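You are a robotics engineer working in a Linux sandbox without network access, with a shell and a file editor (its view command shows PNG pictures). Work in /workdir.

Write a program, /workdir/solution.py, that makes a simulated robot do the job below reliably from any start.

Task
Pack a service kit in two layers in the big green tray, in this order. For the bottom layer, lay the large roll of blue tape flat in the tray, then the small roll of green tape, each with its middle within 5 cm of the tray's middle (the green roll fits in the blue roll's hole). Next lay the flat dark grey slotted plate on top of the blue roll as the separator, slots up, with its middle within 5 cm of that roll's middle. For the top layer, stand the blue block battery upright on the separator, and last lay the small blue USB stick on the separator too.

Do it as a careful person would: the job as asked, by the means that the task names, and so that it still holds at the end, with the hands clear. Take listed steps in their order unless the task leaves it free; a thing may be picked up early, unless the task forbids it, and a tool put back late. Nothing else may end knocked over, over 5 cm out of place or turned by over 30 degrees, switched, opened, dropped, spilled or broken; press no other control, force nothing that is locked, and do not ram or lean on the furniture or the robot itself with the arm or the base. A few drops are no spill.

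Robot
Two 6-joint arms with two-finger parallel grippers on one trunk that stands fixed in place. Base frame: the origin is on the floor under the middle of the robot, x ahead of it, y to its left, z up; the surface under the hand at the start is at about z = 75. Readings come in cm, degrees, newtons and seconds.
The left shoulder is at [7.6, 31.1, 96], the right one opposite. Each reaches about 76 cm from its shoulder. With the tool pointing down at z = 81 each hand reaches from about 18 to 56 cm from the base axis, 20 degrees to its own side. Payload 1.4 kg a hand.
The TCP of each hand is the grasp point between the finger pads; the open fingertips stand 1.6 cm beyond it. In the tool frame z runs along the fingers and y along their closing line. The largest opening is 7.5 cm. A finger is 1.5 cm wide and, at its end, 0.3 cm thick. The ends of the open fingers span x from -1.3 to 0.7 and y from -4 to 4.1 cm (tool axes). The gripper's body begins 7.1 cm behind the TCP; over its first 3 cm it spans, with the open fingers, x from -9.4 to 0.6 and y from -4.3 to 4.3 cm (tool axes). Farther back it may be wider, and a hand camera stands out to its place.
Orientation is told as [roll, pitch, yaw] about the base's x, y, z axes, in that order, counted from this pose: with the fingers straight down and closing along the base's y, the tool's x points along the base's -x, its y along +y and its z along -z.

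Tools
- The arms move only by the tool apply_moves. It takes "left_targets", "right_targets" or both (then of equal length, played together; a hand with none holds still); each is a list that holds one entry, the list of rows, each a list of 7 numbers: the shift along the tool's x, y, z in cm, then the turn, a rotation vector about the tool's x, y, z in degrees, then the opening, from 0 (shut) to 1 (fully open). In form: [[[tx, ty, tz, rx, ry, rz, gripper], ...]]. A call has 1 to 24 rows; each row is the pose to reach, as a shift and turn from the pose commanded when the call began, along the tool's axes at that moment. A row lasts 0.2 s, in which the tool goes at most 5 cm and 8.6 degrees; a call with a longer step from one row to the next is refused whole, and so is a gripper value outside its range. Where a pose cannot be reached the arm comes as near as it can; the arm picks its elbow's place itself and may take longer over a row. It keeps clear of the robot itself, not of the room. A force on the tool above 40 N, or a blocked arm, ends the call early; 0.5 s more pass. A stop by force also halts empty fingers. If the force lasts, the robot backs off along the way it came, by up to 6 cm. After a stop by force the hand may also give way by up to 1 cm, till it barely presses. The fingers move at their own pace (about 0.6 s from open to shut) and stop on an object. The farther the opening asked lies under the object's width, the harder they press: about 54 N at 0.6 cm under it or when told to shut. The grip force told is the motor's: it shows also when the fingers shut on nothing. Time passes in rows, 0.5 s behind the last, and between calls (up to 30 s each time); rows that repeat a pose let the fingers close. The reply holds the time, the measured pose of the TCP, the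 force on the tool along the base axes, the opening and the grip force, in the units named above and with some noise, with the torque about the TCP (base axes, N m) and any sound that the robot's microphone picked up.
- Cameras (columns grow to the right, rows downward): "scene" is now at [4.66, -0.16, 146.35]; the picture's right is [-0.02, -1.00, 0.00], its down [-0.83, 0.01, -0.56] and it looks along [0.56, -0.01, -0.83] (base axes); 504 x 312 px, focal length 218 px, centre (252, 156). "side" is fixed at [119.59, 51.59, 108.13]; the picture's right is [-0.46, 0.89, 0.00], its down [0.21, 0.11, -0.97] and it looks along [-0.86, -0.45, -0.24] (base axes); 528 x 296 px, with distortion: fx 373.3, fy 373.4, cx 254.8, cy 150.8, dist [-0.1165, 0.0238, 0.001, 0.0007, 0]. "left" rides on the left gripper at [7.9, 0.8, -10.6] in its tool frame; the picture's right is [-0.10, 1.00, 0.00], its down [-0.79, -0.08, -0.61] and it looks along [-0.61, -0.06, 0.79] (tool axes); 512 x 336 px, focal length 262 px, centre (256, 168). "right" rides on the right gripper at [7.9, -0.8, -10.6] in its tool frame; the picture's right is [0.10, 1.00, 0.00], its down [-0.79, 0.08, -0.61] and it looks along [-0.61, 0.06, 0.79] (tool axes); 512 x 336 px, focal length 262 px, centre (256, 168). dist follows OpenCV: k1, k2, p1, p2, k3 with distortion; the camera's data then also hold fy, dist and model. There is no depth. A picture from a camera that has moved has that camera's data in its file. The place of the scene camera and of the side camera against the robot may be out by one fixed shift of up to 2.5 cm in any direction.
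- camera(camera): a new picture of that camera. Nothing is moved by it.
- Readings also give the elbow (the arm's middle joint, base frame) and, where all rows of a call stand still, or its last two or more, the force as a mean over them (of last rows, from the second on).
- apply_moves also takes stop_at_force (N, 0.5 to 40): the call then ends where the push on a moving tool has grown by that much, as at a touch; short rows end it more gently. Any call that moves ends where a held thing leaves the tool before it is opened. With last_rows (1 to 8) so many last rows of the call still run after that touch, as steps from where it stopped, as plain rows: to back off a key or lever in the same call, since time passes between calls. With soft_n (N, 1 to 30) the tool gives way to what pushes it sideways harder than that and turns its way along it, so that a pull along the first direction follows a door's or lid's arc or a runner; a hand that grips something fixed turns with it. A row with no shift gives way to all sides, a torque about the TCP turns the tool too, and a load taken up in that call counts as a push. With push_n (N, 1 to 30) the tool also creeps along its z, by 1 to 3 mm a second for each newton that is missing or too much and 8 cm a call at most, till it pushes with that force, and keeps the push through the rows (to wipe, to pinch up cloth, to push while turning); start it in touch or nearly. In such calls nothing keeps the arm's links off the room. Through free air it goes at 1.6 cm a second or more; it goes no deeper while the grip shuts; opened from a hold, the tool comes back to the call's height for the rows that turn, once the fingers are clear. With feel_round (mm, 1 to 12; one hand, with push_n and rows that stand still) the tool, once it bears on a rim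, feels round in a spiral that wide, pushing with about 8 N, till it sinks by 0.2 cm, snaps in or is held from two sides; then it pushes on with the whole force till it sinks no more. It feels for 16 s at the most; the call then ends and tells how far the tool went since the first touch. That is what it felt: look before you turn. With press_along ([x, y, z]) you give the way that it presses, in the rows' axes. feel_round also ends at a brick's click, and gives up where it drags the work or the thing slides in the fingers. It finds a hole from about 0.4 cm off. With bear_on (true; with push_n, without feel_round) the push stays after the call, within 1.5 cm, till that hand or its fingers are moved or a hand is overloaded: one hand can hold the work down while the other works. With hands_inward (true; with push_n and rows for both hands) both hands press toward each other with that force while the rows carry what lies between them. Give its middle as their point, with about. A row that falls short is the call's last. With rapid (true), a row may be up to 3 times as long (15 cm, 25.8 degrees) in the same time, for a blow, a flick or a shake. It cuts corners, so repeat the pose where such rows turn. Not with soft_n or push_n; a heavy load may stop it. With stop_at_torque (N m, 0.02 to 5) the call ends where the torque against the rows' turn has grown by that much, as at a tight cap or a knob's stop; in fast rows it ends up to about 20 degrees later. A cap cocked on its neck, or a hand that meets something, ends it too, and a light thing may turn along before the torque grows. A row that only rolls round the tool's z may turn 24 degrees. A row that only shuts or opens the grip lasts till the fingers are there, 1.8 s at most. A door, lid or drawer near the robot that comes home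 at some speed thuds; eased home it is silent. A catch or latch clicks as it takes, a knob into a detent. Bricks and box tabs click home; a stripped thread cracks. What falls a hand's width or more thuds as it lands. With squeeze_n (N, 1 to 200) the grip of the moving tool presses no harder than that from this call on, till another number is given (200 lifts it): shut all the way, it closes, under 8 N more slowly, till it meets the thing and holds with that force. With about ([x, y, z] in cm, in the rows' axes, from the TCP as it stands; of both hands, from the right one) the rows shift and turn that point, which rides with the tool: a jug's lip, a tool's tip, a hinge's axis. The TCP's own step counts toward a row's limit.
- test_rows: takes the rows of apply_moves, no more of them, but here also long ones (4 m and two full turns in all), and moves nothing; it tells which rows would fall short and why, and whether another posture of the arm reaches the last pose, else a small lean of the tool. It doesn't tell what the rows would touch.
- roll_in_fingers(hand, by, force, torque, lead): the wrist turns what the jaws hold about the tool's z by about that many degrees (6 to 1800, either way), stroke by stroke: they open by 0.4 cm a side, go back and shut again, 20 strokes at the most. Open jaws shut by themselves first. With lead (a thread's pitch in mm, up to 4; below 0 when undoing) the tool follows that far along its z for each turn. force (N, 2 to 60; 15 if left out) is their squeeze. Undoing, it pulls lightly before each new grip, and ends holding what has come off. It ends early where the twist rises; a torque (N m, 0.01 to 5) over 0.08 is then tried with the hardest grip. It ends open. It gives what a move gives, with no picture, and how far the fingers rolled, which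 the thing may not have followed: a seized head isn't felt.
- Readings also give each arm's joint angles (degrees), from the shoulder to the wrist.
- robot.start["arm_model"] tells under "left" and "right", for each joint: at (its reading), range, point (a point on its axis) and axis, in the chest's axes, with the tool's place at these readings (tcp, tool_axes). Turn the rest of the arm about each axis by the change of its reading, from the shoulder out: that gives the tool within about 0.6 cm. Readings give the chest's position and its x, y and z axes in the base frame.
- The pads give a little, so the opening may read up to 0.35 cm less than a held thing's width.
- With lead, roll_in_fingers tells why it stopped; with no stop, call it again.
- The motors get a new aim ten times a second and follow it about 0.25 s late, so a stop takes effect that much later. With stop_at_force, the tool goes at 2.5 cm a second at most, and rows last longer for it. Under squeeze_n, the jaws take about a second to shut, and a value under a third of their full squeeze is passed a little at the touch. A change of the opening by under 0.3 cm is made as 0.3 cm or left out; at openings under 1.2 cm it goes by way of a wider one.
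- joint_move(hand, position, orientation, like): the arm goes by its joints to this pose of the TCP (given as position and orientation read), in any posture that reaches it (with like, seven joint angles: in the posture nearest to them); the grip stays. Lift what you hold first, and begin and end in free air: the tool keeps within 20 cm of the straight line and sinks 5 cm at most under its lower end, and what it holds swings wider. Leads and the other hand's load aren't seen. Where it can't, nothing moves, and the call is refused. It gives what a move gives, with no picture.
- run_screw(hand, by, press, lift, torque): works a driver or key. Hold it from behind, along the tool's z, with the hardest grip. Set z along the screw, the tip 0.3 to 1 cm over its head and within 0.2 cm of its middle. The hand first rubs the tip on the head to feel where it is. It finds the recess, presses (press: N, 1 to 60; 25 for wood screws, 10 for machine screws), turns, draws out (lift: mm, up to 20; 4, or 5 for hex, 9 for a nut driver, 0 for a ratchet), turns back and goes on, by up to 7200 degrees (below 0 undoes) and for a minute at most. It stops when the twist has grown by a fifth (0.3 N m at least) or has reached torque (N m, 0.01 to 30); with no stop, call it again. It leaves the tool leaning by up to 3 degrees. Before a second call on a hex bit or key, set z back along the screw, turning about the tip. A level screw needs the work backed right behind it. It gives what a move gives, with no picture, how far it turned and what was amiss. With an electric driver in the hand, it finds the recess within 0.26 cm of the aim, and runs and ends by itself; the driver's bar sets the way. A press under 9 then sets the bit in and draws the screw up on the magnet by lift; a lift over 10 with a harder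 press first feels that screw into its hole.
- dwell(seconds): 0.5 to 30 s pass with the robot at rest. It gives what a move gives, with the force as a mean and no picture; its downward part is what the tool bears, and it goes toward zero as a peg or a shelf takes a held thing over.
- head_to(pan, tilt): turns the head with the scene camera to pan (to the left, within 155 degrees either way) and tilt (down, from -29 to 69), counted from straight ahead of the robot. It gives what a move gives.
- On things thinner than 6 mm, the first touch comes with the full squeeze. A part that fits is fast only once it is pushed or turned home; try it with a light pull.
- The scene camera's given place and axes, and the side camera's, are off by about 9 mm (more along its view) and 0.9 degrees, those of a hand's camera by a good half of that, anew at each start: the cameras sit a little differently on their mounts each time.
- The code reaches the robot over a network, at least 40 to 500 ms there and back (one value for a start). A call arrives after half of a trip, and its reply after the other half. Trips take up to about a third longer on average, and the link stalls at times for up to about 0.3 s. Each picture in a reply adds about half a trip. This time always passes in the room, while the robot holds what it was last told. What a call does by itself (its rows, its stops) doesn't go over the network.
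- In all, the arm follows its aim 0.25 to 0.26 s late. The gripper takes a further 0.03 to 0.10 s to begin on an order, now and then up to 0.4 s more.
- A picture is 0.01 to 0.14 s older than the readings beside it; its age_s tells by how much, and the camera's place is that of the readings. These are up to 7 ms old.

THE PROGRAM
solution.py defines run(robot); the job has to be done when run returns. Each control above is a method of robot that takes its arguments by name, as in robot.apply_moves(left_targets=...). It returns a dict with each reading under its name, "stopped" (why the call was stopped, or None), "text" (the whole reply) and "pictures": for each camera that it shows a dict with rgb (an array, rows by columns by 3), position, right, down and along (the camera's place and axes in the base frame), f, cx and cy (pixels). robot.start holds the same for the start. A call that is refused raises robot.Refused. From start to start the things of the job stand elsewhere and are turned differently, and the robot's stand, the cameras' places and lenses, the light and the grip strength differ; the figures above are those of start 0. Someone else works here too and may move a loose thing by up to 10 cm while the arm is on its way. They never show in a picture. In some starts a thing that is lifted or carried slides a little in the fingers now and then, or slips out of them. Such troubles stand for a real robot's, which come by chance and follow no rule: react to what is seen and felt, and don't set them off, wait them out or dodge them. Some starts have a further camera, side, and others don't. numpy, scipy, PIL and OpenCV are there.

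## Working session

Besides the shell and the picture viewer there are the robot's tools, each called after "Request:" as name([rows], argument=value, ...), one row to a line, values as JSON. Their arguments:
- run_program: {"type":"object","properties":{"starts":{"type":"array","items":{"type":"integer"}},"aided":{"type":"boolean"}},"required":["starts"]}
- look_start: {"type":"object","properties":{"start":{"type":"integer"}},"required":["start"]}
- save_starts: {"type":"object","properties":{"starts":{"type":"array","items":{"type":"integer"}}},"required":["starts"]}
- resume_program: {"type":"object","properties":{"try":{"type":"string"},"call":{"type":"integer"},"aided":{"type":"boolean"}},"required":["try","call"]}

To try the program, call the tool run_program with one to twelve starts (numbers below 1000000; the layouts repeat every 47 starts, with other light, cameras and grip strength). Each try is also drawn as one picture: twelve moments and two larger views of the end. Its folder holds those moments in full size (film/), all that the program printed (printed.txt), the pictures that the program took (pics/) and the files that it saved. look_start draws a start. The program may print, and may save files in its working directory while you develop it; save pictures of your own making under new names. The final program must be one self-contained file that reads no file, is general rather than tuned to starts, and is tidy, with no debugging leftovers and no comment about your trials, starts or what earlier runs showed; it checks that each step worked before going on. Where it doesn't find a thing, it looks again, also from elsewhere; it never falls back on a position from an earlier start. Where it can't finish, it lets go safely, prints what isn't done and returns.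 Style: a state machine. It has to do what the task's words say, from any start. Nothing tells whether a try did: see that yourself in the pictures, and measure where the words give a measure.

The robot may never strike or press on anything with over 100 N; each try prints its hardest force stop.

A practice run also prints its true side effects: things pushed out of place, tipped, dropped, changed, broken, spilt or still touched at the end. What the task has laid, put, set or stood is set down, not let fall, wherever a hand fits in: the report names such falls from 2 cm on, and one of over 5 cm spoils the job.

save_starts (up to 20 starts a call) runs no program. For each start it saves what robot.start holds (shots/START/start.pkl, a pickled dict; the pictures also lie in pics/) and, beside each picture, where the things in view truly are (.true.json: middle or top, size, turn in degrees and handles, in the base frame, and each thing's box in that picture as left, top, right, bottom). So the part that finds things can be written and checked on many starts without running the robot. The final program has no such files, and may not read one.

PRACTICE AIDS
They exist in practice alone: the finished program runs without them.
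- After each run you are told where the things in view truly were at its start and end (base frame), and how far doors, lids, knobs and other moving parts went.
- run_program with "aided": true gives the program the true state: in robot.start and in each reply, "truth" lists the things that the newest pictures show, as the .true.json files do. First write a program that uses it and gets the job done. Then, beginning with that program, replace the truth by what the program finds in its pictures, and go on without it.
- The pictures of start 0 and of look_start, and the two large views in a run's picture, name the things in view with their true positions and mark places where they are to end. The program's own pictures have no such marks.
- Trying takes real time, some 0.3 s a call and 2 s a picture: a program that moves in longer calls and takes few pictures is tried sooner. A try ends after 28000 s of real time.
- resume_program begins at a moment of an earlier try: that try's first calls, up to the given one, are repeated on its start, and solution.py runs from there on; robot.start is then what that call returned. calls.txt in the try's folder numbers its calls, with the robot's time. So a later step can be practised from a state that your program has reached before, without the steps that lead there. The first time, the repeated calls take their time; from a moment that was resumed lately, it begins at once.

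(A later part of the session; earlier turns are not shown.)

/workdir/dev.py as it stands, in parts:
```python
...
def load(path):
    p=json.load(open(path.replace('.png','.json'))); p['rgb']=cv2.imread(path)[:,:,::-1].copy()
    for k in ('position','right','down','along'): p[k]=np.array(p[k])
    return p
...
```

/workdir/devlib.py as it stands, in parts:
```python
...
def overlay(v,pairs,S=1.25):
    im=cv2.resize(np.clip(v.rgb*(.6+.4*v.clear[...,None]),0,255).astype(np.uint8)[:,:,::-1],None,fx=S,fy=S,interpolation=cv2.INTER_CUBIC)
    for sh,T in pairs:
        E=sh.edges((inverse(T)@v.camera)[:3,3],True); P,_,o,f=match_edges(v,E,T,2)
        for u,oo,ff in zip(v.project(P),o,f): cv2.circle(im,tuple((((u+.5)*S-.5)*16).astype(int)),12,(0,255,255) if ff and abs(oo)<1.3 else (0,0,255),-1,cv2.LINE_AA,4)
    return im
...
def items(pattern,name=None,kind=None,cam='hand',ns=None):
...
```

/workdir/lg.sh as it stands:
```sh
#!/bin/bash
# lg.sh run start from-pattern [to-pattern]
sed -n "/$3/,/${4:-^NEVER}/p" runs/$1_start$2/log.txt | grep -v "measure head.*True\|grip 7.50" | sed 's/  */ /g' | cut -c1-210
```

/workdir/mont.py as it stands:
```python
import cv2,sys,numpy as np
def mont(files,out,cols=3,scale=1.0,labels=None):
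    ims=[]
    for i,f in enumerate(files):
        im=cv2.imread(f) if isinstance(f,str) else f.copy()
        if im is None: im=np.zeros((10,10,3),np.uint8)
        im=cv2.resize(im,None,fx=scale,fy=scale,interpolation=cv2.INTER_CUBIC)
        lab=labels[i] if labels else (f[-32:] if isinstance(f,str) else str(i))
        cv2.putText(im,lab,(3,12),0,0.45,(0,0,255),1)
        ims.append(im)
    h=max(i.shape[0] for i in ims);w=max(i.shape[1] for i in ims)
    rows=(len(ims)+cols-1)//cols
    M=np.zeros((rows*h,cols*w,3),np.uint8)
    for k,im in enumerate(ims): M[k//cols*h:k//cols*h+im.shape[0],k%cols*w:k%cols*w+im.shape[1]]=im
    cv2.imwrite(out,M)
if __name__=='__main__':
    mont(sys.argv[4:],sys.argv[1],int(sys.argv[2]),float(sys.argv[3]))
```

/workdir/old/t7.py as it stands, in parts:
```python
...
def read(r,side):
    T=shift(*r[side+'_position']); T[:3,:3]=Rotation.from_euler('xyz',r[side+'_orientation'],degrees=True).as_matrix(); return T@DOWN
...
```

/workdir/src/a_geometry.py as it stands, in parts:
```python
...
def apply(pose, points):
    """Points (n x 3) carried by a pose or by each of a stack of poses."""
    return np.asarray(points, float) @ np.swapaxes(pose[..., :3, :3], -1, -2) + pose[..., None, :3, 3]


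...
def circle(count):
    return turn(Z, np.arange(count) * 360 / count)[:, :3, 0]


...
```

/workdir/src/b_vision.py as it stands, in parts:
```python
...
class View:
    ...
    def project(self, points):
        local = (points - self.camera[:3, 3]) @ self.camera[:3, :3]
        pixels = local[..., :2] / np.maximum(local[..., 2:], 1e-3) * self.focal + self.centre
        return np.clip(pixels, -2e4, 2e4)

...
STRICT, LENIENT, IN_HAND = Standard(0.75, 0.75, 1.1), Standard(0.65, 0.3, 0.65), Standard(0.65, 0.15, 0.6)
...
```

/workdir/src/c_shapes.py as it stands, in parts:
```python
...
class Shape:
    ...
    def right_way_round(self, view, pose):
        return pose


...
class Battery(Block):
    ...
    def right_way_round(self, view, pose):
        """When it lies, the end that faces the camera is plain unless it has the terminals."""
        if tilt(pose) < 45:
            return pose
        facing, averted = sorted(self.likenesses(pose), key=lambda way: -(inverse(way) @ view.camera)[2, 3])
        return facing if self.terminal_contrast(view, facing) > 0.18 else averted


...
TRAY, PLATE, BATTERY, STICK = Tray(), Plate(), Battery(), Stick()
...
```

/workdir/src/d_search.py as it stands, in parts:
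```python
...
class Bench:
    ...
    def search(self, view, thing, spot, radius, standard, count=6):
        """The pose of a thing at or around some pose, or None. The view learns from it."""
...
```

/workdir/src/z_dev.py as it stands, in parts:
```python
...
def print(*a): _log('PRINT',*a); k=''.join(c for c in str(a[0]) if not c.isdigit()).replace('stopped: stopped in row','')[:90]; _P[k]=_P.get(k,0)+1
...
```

View /workdir/start0/pics/000_side.png

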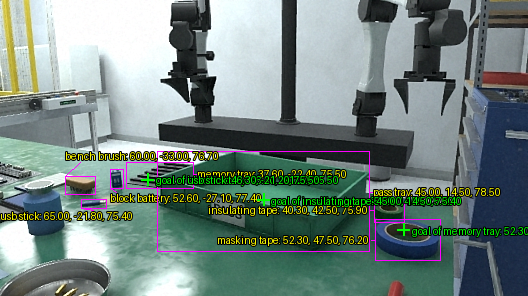

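```bash
cd /workdir && ./lg.sh 013 35 "352\] " "INSPECT blue" | grep -v "settle\|SURVEY\|RECOVER\|head .* roll False\|INSPECT\|USB\|GRASP\|CARRY\|PLAN\|grip" | cut -c1-150 | head -40; cat > t18.py <<'EOF'
import sys
exec(open('devlib.py').read())
ims=[];labs=[];S=[]
for e in items(sys.argv[1],'battery','rest'):
    if e['true'] is None or not e['truth']['battery'].get('tilt'): continue
    b,t,v=e['bench'],e['thing'],e['view']
    p=b.search(v,t,e['guesses'][0],e['radius'],STRICT)
    if p is None: continue
    p=BATTERY.right_way_round(v,p)
    im=overlay(v,[],2); u=(v.project(apply(p,[[0,0,2.4]]))[0]*2).astype(int); cv2.circle(im,tuple(u),2,(0,0,255),-1)
    u=(np.clip(v.project(p[:3,3]),0,[511,335])*2).astype(int); r=75
    ims.append(np.ascontiguousarray(np.pad(im,((r,r),(r,r),(0,0)))[u[1]:u[1]+2*r,u[0]:u[0]+2*r])); labs.append(e['tag'][4:])
mont(ims[:50],'v/a.png',10,1,labs[:50])
EOF
python3 t18.py '013*'
```

```text
[352] heldfit none
[352] measure hand slotted plate True 0.92/0.5/0.48/1 [50.17 4.78 78.4 ] yaw -118 tilt 0 ERR [ 0.47 -0.32 0. ] yaw -179 truetilt 0
[355] heldfit none
[355] measure hand slotted plate True 0.94/0.6/0.52/1 [50.13 4.8 78.4 ] yaw -118 tilt 0 ERR [ 0.43 -0.3 0. ] yaw -179 truetilt 0
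[360] touch [-0.13 -0.94 -0.14 0.22 -0.09 0.25]
[362] VERIFY battery
[367] measure hand slotted plate True 0.97/0.6/0.54/0 [49.98 4.96 78.4 ] yaw -119 tilt 0 ERR [ 0.28 -0.14 0. ] yaw 180 truetilt 0
[367] measure hand battery True 0.81/1.0/0.97/0 [53.81 6.18 81.3 ] yaw 76 tilt 0 ERR [ 0.91 -0.52 0. ] yaw 14 truetilt 180
[373] plan right cost 2.59 lean 30.00 w 5.80 open 7.50 skew 0.00 q [10.31 64.84 55.96 29.76 85.59 -7.13] [42.8 51.61 72.28 26.48 91.96 3.94] place [-0
[386] touch [-0.05 -0.07 -0.17 0.05 -0.03 -0.12]
[390] DROPPED at [ 63.02 -19.18 84.43]
[398] plan right cost 4.15 lean 30.00 w 5.80 open 7.50 skew 0.00 q [ 9.53 64.35 56.92 29.66 82.62 -12.59] [42.87 51.55 72.46 26.19 92.07 3.95] place [
[409] touch [-0.12 -0.02 -0.16 -0.05 -0.01 -0.1 ]
[415] heldfit 1.00/0.9/0.87/0 d [-0.08 0.38 -0.12 0. 0.07 -0.12] [46.71 7.27 83.52] yaw 128 tilt 1 ERR [-0.09 0.17 0.02] yaw -1 truetilt 1
[415] measure hand slotted plate True 0.96/0.6/0.66/0 [49.79 5.55 78.4 ] yaw -119 tilt 0 ERR [0.09 0.45 0. ] yaw -180 truetilt 0
[422] heldfit 1.00/0.9/0.96/0 d [ 0.13 -0.44 0.26 -0.12 -0.12 0.08] [46.22 7.66 80.51] yaw 129 tilt 0 ERR [-0.18 0.16 0.31] yaw -0 truetilt 1
[422] measure hand slotted plate True 0.94/0.6/0.57/0 [49.86 5.57 78.4 ] yaw -119 tilt 0 ERR [0.16 0.47 0. ] yaw -180 truetilt 0
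[431] touch [ 0.23 -0.22 -0.12 0.09 0.15 0.09]
[438] measure hand slotted plate True 0.96/0.7/0.68/0 [49.79 5.33 78.4 ] yaw -119 tilt 0 ERR [0.09 0.23 0. ] yaw -180 truetilt 0
[438] measure hand battery True 0.94/1.0/0.99/0 [53.09 7.36 81.4 ] yaw 72 tilt 23 ERR [0.19 0.66 0.1 ] yaw 10 truetilt 180
[444] measure hand battery False none [53.09 7.36 81.4 ]
[448] measure hand battery False none [ 73.56 -39.06 75.85]
[451] measure hand battery False none [ 79.76 -22.94 77.4 ]
[454] measure hand battery False none [ 67.36 -54.56 76.3 ]
[458] measure hand battery False none [56. 10. 77.8]
[461] measure hand battery False none [48. 10. 81.3]
[464] measure hand battery True 0.96/0.8/0.65/0 [53.1 6.65 82.13] yaw 61 tilt 13 ERR [ 0.2 -0.05 0.83] yaw -1 truetilt 180
[468] measure hand battery False none [53.1 6.65 82.13]
[471] measure hand battery False none [48. 14. 77.8]
[474] measure hand battery True 0.94/1.0/0.83/0 [49.39 6.59 85.33] yaw -4 tilt 57 ERR [-3.51 -0.11 4.03] yaw -66 truetilt 180
[478] measure hand battery False none [49.39 6.59 85.33]
[481] measure hand battery True 1.00/1.0/0.85/0 [52.01 8.19 82.57] yaw -138 tilt 93 ERR [-0.89 1.49 1.27] yaw 160 truetilt 180
[484] measure hand battery True 0.87/1.0/0.88/0 [52.63 6.67 82.66] yaw 8 tilt 127 ERR [-0.27 -0.03 1.36] yaw -54 truetilt 180
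[484] plan left cost 13.83 lean 16.24 w 1.70 open 6.80 skew 36.00 q [22.47 58.06 50.78 54.57 82.37 22.24] [ -14.67 49.68 88.89 56.61 41.02 -109.16] pl
[488] confirm battery False 0.81/1.0/0.88/1 [53.78 6.48 81.3 ] yaw -132 tilt 0 ERR [ 0.88 -0.22 -0. ] yaw 166 truetilt 180
[488] PRINT battery, grasp: it is no longer where it was
[494] measure hand battery True 0.85/1.0/0.91/0 [52.91 6.98 82.96] yaw -70 tilt 56 ERR [0.01 0.28 1.66] yaw -132 truetilt 180
[494] plan left cost 5.21 lean 26.59 w 1.70 open 5.26 skew 12.00 q [ 22.61 55.11 57.34 51.76 66.1 -45.32] [ 12.69 53.39 75.11 42.75 62.21 108.61] plac
[498] confirm battery True 0.84/1.0/0.65/0 [53. 7.31 83.19] yaw -77 tilt 65 ERR [0.1 0.61 1.89] yaw -139 truetilt 180
[506] PRINT battery, grasp: the fingers did not get hold of it
```

View /workdir/v/a.png

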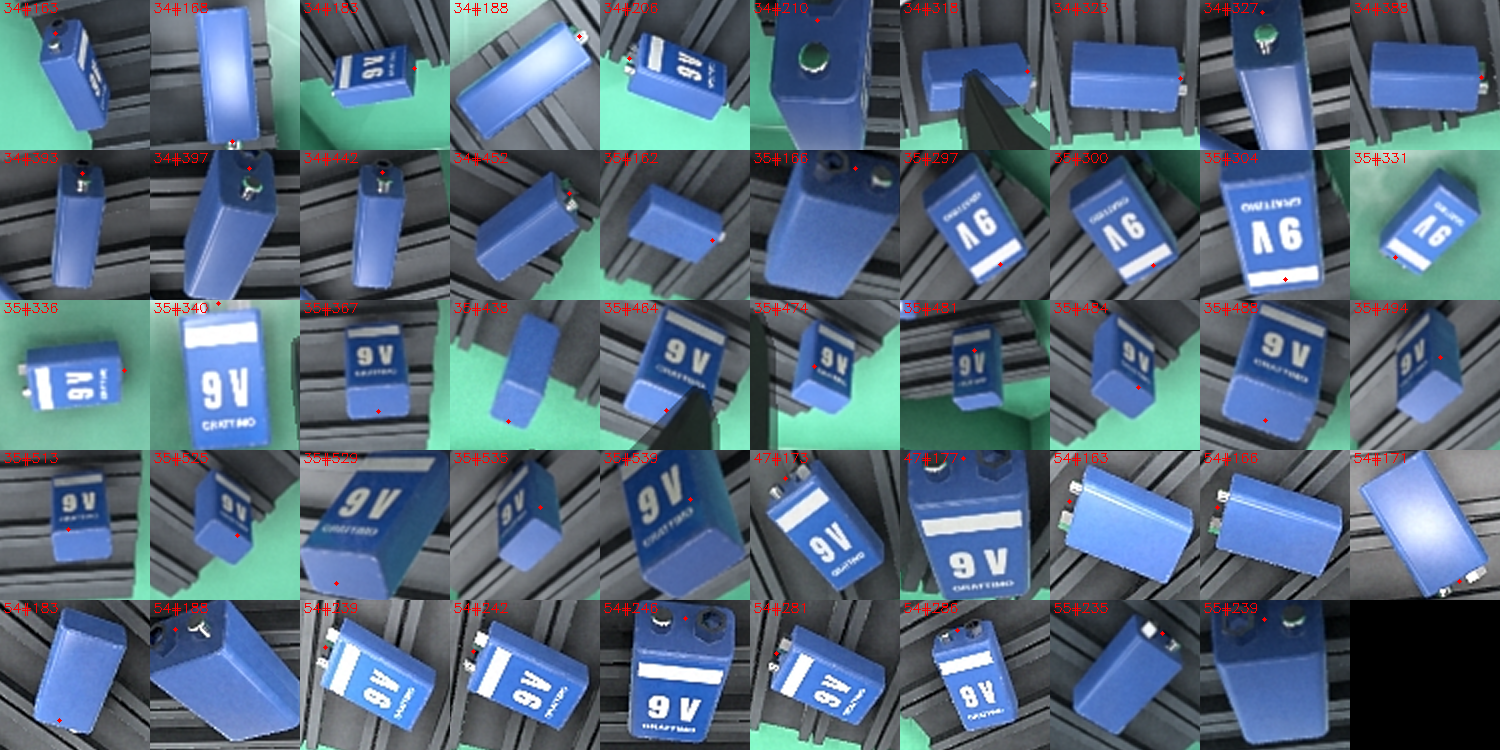

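```bash
cd /workdir && cat > tr.py <<'EOF'
import pickle,sys
rec=pickle.load(open(f'runs/{sys.argv[1]}_start{sys.argv[2]}/rec.pkl','rb')); last={}
for n,(c,k,r) in enumerate(rec):
    if isinstance(r,str): continue
    for t in r.get('truth') or []:
        if t['name'] in sys.argv[3:]:
            v=(t['centre'],t['yaw'],t.get('tilt')); o=last.get(t['name'])
            if o is None or max(abs(a-b) for a,b in zip(o[0][0],v[0]))>.35: print(n,'(prev seen',o and o[1],')',t['name'],v); last[t['name']]=[v,n]
            else: o[1]=n
EOF
python3 tr.py 013 34 'block battery' | sed -n 3,12p; ./lg.sh 013 34 "323\] " | grep "plan \|PRINT\|touch" | cut -c1-190; echo; grep -n "blue roll" runs/013_start35/log.txt | grep -v False | sed -n 12,18p | cut -c1-170; grep -B8 -m2 "INSPECT blue" runs/013_start35/log.txt | tail -9 | cut -c1-150; echo; ./lg.sh 013 54 "DROPPED" | grep "plan \|PRINT\|touch" | cut -c1-190 | head -24;  ./lg.sh 013 55 "USB stick, carry: DROP" | grep "plan \|PRINT\|touch\|USB stick True\|tug\|confirm" | cut -c1-190 | head -16
```

```text
151 (prev seen 150 ) block battery ([46.8, 10.2, 86.5], -40.0, 1)
153 (prev seen 152 ) block battery ([49.0, 7.3, 80.2], 114.0, 90)
217 (prev seen 216 ) block battery ([48.7, 7.3, 84.7], -153.0, 90)
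218 (prev seen 217 ) block battery ([43.2, 8.9, 87.6], 143.0, 29)
219 (prev seen 218 ) block battery ([45.2, 9.8, 86.8], 112.0, 1)
220 (prev seen 219 ) block battery ([45.3, 9.9, 84.7], 112.0, 1)
223 (prev seen 222 ) block battery ([45.2, 9.9, 82.1], 110.0, 0)
230 (prev seen 229 ) block battery ([45.0, 9.9, 81.4], 110.0, 0)
232 (prev seen 231 ) block battery ([45.3, 10.2, 82.2], 110.0, 1)
234 (prev seen 233 ) block battery ([45.2, 10.1, 81.7], 110.0, 1)
[323] plan left cost 6.83 lean 35.00 w 1.70 open 4.30 skew 0.00 q [ 17.56 29.4 110.76 21.31 61.09 -57.87] [ 8.83 58.22 82.97 41.16 36.5 85.78] place [ 3. -1.75 2.9 ]
[348] PRINT battery, set_down: the left hand is held up
[366] PRINT battery, set_down: the left hand is held up
[381] touch [-0.07 -0.42 -0.13 0.18 -0.06 0.2 ]
[393] plan left cost 7.24 lean 25.00 w 1.70 open 6.11 skew 24.00 q [ 21.32 28.67 109.65 20.93 77.76 -31.04] [ 3.49 60.52 83.14 49.53 27.14 76.29] place [3. 1.75 2.9 ]
[413] PRINT battery, set_down: the left arm: it does not follow its aim
[415] PRINT battery, carry: the left arm: it does not follow its aim
[435] touch [-0.11 -0.49 0.06 0.23 -0.04 0.16]
[452] plan left cost 6.96 lean 40.00 w 1.70 open 6.11 skew 24.00 q [ 14.67 40.02 93.36 45.93 51.03 -88.52] [ 7.16 66.86 63.22 72.83 45.51 59.94] place [1.5 1.75 2.9 ]
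[482] touch [-0.28 -0.94 0.41 0.01 -0.01 0.1 ]

26:[34]   measure hand blue roll True 1.00/1.0/0.98/1 [49.58  5.22 76.65] yaw -43 tilt 0 ERR [ 0.18 -0.18  0.05] yaw 168 truetilt 0
27:[34] SURVEY blue roll
29:[36]   measure head blue roll True 1.00/1.0/1.00/0 [49.47  5.23 76.65] yaw -43 tilt 0 ERR [ 0.07 -0.17  0.05] yaw 168 truetilt 0
44:[52]   measure hand blue roll True 1.00/0.6/0.63/1 [49.62  5.09 76.65] yaw -43 tilt 0 ERR [ 0.22 -0.31  0.05] yaw 168 truetilt 0
47:[55]   measure hand blue roll True 1.00/0.6/0.63/0 [49.62  5.08 76.65] yaw -43 tilt 0 ERR [ 0.22 -0.32  0.05] yaw 168 truetilt 0
53:[81]   measure hand blue roll True 1.00/1.0/0.99/0 [49.73  5.32 76.65] yaw -43 tilt 0 ERR [ 0.23 -0.18  0.05] yaw 168 truetilt 0
57:[83]   measure head blue roll True 1.00/1.0/1.00/0 [49.54  5.31 76.65] yaw -43 tilt 0 ERR [ 0.04 -0.19  0.05] yaw 168 truetilt 0
[539]   confirm battery False 0.79/1.0/0.90/0 [51.65  7.82 83.6 ] yaw -52 tilt 58 ERR [-1.25  1.22  2.3 ] yaw -116 truetilt 180
[539] PRINT battery, grasp: it is no longer where it was
[539] RECOVER battery
[539] SURVEY battery
[542]   measure head green tray True 1.00/1.0/0.55/0 [51.14  6.59 78.5 ] yaw 2 tilt 0 ERR [ 0.04 -0.21  0.  ] yaw 0 truetilt 0
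[542]   measure head blue roll True 0.81/0.9/0.00/0 [54.12  9.   76.65] yaw -34 tilt 67 ERR [4.02 3.7  0.05] yaw 179 truetilt 0
[542]   measure head green roll False none [49.29  5.29 76.35]
[542]   measure head slotted plate True 0.98/0.9/0.84/0 [49.96  5.01 77.8 ] yaw -119 tilt 0 ERR [ 0.26 -0.09 -0.6 ] yaw -180 truetilt 0
[542] INSPECT blue roll

[153] PRINT battery, carry: DROP
[166] plan right cost 8.36 lean 30.00 w 2.60 open 7.50 skew 36.00 q [20.15 67.9 48.2 69.22 60.11 78.34] [ 37.06 36.78 119.54 -36.44 85.19 -3.09] place [3. 1.75 2.9 ]
[177] PRINT battery, grasp: the right hand is held up
[183] plan right cost 8.99 lean 35.00 w 2.60 open 7.50 skew 36.00 q [ 27.1 60.87 52.41 68.68 54.98 -93.84] [ 19.45 61.75 74.32 33.59 35.57 102.29] place [3. 1.75 2.9 ]
[203] PRINT battery, set_down: the right hand is held up
[221] PRINT battery, set_down: the right hand is held up
[222] PRINT battery, carry: the right arm does not reach there
[232] PRINT battery, recover: the right arm: it does not follow its aim
[242] plan right cost 6.48 lean 35.00 w 2.60 open 5.20 skew 0.00 q [ 26.79 55.8 63.03 51.9 55.62 -73.65] [ 19.15 60.65 77.65 28.91 35.54 105.67] place [3. 1.75 2.9 ]
[256] PRINT battery, set_down: the right arm does not reach there
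[257] PRINT battery, carry: the right arm does not reach there
[274] touch [ 0.67 -0.4 -0.08 0.17 0.16 0.34]
[286] plan right cost 7.08 lean 30.00 w 2.60 open 5.20 skew 0.00 q [20.56 57.7 68.08 49.2 59.86 99.37] [ 42.38 37. 118.24 -34.24 105.32 9.31] place [1.5 1.75 2.9 ]
[310] touch [ 0.92 -0.58 -0.21 0.12 0.11 -0.07]
[326] plan right cost 3.03 lean 25.00 w 1.76 open 6.57 skew 24.00 q [ 4.98 67.08 48.8 51.72 67.18 -61.03] [ 32.69 52.64 67.24 55.6 64.72 -80.63] place [-2.5 -0.7 0.95]
[338] touch [ 0.16 -0.05 0.17 0.04 -0.06 0.01]
[343] PRINT USB stick, carry: DROP
[351] PRINT USB stick, plan: there is no way to get at it
[356] PRINT USB stick, plan: there is no way to get at it
[361] PRINT USB stick, plan: there is no way to get at it
[366] PRINT USB stick, plan: there is no way to get at it
[371] PRINT USB stick, plan: there is no way to get at it
[376] PRINT USB stick, plan: there is no way to get at it
[381] PRINT USB stick, plan: there is no way to get at it
[294] PRINT USB stick, carry: DROP
[302] measure hand USB stick True 0.86/1.0/0.86/0 [57.43 -7.18 73.9 ] yaw -161 tilt 17 ERR [ 2.33 -0.78 -2.4 ] yaw 7 truetilt 90
[302] plan right cost 8.04 lean 40.30 w 1.76 open 6.13 skew 36.00 q [ 24.23 54.25 86.24 0.98 101.11 42.35] [ 37.53 59.91 57.69 31.49 105.94 26.87] place [-2.99 0.49 0.95]
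[306] confirm USB stick False 0.86/1.0/0.94/0 [58.81 -6.83 74.74] yaw -168 tilt 33 ERR [ 3.71 -0.43 -1.56] yaw 0 truetilt 90
[306] PRINT USB stick, grasp: it is no longer where it was
[313] measure hand USB stick True 1.00/1.0/0.95/0 [59.86 -7.53 75.2 ] yaw 4 tilt 29 ERR [ 4.76 -1.13 -1.1 ] yaw 172 truetilt 90
[313] plan right cost 6.59 lean 42.49 w 1.76 open 6.57 skew 24.00 q [12.74 66.21 59.63 24.37 57.23 5.8 ] [ 40.28 62.67 50.66 41.07 104.65 30.73] place [-2.01 3.01 0.95]
[317] confirm USB stick True none [59.86 -7.53 75.2 ] yaw 4 tilt 29 ERR [ 4.76 -1.13 -1.1 ] yaw 172 truetilt 90
[325] PRINT USB stick, grasp: the right hand is held up
[332] measure hand USB stick True 0.95/1.0/0.95/0 [58.19 -6.73 74.32] yaw 179 tilt 63 ERR [ 3.09 -0.33 -1.98] yaw -13 truetilt 90
[332] PRINT USB stick, plan: there is no way to get at it
[337] measure hand USB stick True 1.00/1.0/1.00/0 [56.95 -6.54 75.16] yaw -172 tilt 71 ERR [ 1.85 -0.14 -1.14] yaw -4 truetilt 90
[337] PRINT USB stick, plan: there is no way to get at it
[342] measure hand USB stick True 0.95/1.0/0.94/0 [56.94 -6.3 76.28] yaw 11 tilt 90 ERR [ 1.84 0.1 -0.02] yaw 179 truetilt 90
[342] tug cost 16.40 [52.26 -6.14 77.11] [5.5 0. 0. ] lean 35.00 [ 31.73 52. 80.14 24.6 114.84 47.53]
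[346] confirm USB stick False 0.74/1.0/0.73/0 [58.44 -6.42 75.85] yaw 12 tilt 0 ERR [ 3.34 -0.02 -0.45] yaw 180 truetilt 90
```

```bash
cd /workdir && python3 tr.py 013 34 'block battery' | sed -n 13,17p; python3 - <<'EOF'
import pickle,re,glob,numpy as np
np.set_printoptions(precision=0,suppress=True,linewidth=200)
for s,ns,side in ((34,range(169,175),'right'),(54,range(172,178),'right'),(34,range(294,298),'left')):
    rec=pickle.load(open(f'runs/013_start{s}/rec.pkl','rb'))
    for n in ns:
        r=rec[n][2]; print(s,n,r[side+'_position'],r[side+'_orientation'],r[side+'_wrist_force'],r[side+'_joint angles'][4:],'OOR' if 'out of reach' in r['text'] else '')
Q=[]
for f in glob.glob('runs/01[12]*/log.txt'):
    for l in open(f):
        m=re.search(r'plan \w+ cost.* q \[(.*?)\] \[(.*?)\]',l)
        if m: Q+= [np.array(g.split(),float) for g in m.groups()]
Q=np.array(Q); print(np.percentile(Q,[0,2,10,50,90,98,100],axis=0))
EOF
```

```text
238 (prev seen 237 ) block battery ([45.1, 10.0, 81.3], 111.0, 0)
295 (prev seen 294 ) block battery ([42.9, 13.4, 80.2], -68.0, 90)
331 (prev seen 330 ) block battery ([42.0, 13.6, 84.9], 162.0, 90)
332 (prev seen 331 ) block battery ([42.7, 7.6, 87.9], -121.0, 32)
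333 (prev seen 332 ) block battery ([46.4, 7.0, 88.3], -102.0, 3)
34 169 [49.21, 7.94, 83.64] [1.6, 27.2, -79.1] [6.3, 3.8, 0.4] [56.3, 65.1, 112.6] 
34 170 [49.22, 8.0, 81.75] [1.7, 27.3, -79.3] [-0.9, -1.0, 5.2] [52.6, 65.1, 112.9] 
34 171 [49.22, 8.0, 81.72] [1.3, 27.3, -79.5] [0.1, -0.8, 5.9] [53.1, 65.0, 112.9] 
34 172 [49.22, 8.01, 81.7] [1.3, 27.4, -79.5] [-2.5, -2.3, 7.5] [53.1, 64.9, 113.0] 
34 173 [49.21, 8.02, 81.71] [1.3, 27.4, -79.5] [-3.3, -1.3, 7.3] [53.1, 64.9, 113.0] 
34 174 [49.15, 8.08, 81.73] [1.3, 27.4, -79.4] [0.1, 0.2, 8.0] [53.1, 64.8, 113.0] 
54 172 [47.13, -2.2, 83.08] [0.4, 30.2, -59.5] [3.3, 1.6, 1.9] [72.1, 60.2, 78.3] 
54 173 [47.31, -2.16, 82.18] [0.9, 30.1, -59.5] [4.1, 1.8, 5.2] [70.3, 60.3, 78.4] 
54 174 [47.33, -2.17, 82.14] [0.7, 30.3, -59.6] [5.3, 1.2, 7.7] [70.6, 60.2, 78.4] 
54 175 [47.28, -2.15, 82.1] [0.7, 30.3, -59.6] [-6.2, -2.0, 8.5] [70.4, 60.1, 78.4] 
54 176 [47.3, -2.16, 82.12] [0.8, 30.3, -59.6] [-0.4, 0.7, 9.0] [70.4, 60.1, 78.4] 
54 177 [47.29, -2.16, 82.12] [0.7, 30.3, -59.6] [-1.6, 1.0, 8.8] [70.4, 60.1, 78.4] 
34 294 [55.99, 6.91, 77.34] [0.1, -21.1, 24.8] [1.9, -1.7, 3.2] [56.6, 106.4, 49.1] 
34 295 [53.6, 8.03, 86.91] [1.6, -20.0, 24.1] [0.1, 0.5, -2.9] [70.3, 106.3, 49.1] 
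34 296 [41.72, 7.53, 87.68] [1.4, -19.1, -47.0] [2.5, -1.5, -0.8] [40.1, 86.6, -13.9] 
34 297 [41.83, 7.35, 84.06] [1.8, -20.2, -47.2] [1.4, 0.9, 2.6] [31.1, 86.7, -13.9] 
[[ -45.    9.   31.  -17.   40. -112.]
 [ -30.   16.   41.   -8.   66.  -85.]
 [ -15.   24.   48.    9.   77.  -30.]
 [  22.   52.   73.   33.   90.   -0.]
 [  44.   66.  127.   52.   98.   18.]
 [  54.   75.  141.   60.  107.   46.]
 [  58.   82.  147.   68.  115.  104.]]
```

```bash
cd /workdir && python3 tr.py 013 55 'block battery' | cut -c1-90| sed 's/block battery//' | head -16; ./lg.sh 013 55 "battery, carry: DROP" "PLAN USB" | grep "plan \|PRINT\|touch\|battery True\|tug\|confirm\|held" | cut -c1-190; for s in 47 56; do python3 tr.py 013 $s 'block battery' | sed 's/block battery//' | tail -n +2 | head -14; done
```

```text
0 (prev seen None )  ([51.4, -13.2, 77.4], -94.0, 0)
225 (prev seen 224 )  ([51.0, -13.3, 85.5], -93.0, 2)
226 (prev seen 225 )  ([56.4, 4.2, 86.6], -121.0, 1)
227 (prev seen 226 )  ([53.4, 6.4, 79.8], -128.0, 90)
243 (prev seen 242 )  ([52.9, 6.7, 83.6], -129.0, 88)
244 (prev seen 243 )  ([56.6, 9.6, 86.7], 143.0, 3)
245 (prev seen 244 )  ([56.5, 9.7, 86.2], 142.0, 1)
246 (prev seen 245 )  ([56.7, 9.6, 83.9], 141.0, 1)
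249 (prev seen 248 )  ([56.3, 9.1, 81.4], 142.0, 1)
250 (prev seen 249 )  ([56.4, 8.9, 82.5], 142.0, 0)
254 (prev seen 253 )  ([56.2, 9.0, 81.4], 142.0, 1)
256 (prev seen 255 )  ([56.4, 8.8, 82.3], 142.0, 0)
257 (prev seen 256 )  ([56.1, 9.0, 81.4], 142.0, 1)
[228] PRINT battery, carry: DROP
[235] measure hand battery True 0.97/1.0/0.93/0 [53.44 6.11 79.75] yaw -128 tilt 90 ERR [ 0.04 -0.29 -0.05] yaw -0 truetilt 90
[235] plan left cost 6.18 lean 40.00 w 2.60 open 5.20 skew 0.00 q [24.72 40.94 95.19 3.8 80.77 -9.39] [ 40.29 77.56 37.94 65.76 139.37 -86.18] place [3. 1.75 2.9 ]
[239] confirm battery True 1.00/1.0/0.95/0 [53.6 6.37 79.75] yaw -128 tilt 90 ERR [ 0.2 -0.03 -0.05] yaw -0 truetilt 90
[248] heldfit 1.00/0.6/0.83/0 d [-0.11 -0.26 -0.35 0.16 0.2 -0.02] [56.6 9.26 84.03] yaw 141 tilt 1 ERR [-0. -0.34 0.13] yaw 0 truetilt 1
[252] heldfit 1.00/0.6/0.83/0 d [-0.3 -0.31 -0.21 0. -0.01 0.02] [56.29 8.7 82.7 ] yaw 142 tilt 0 ERR [-0.11 -0.2 0.2 ] yaw -0 truetilt 0
[263] touch [ 0.43 -0.52 -0.22 0.06 -0.02 0.14]
[271] measure hand battery True 1.00/1.0/0.90/0 [56.5 8.97 81.3 ] yaw 141 tilt 0 ERR [0.2 0.07 0. ] yaw 0 truetilt 0
161 (prev seen 160 )  ([52.0, -27.2, 85.8], 145.0, 2)
162 (prev seen 161 )  ([46.2, 14.9, 86.6], -149.0, 1)
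163 (prev seen 162 )  ([46.2, 15.0, 85.1], -149.0, 1)
164 (prev seen 163 )  ([45.1, 11.5, 79.8], 144.0, 90)
181 (prev seen 180 )  ([44.7, 11.8, 84.4], 144.0, 90)
182 (prev seen 181 )  ([45.6, 15.2, 88.1], -178.0, 1)
183 (prev seen 182 )  ([45.8, 15.3, 84.7], -178.0, 1)
186 (prev seen 185 )  ([45.4, 15.2, 82.2], -179.0, 0)
192 (prev seen 191 )  ([45.6, 15.3, 81.7], -179.0, 1)
198 (prev seen 197 )  ([45.7, 15.3, 81.3], -175.0, 0)
150 (prev seen 149 )  ([52.2, -28.0, 85.9], 138.0, 1)
151 (prev seen 150 )  ([48.3, 1.8, 86.7], -136.0, 2)
152 (prev seen 151 )  ([48.4, 1.9, 84.2], -136.0, 2)
155 (prev seen 154 )  ([48.0, 2.1, 82.9], -135.0, 2)
156 (prev seen 155 )  ([48.2, 2.3, 81.3], -136.0, 0)
159 (prev seen 158 )  ([48.1, 2.4, 85.1], -135.0, 2)
161 (prev seen 160 )  ([47.9, 2.3, 82.2], -136.0, 2)
164 (prev seen 163 )  ([47.9, 2.7, 83.1], -135.0, 0)
167 (prev seen 166 )  ([47.9, 2.4, 82.5], -135.0, 1)
170 (prev seen 169 )  ([47.9, 2.5, 82.0], -135.0, 1)
172 (prev seen 171 )  ([47.9, 2.4, 81.6], -135.0, 1)
```

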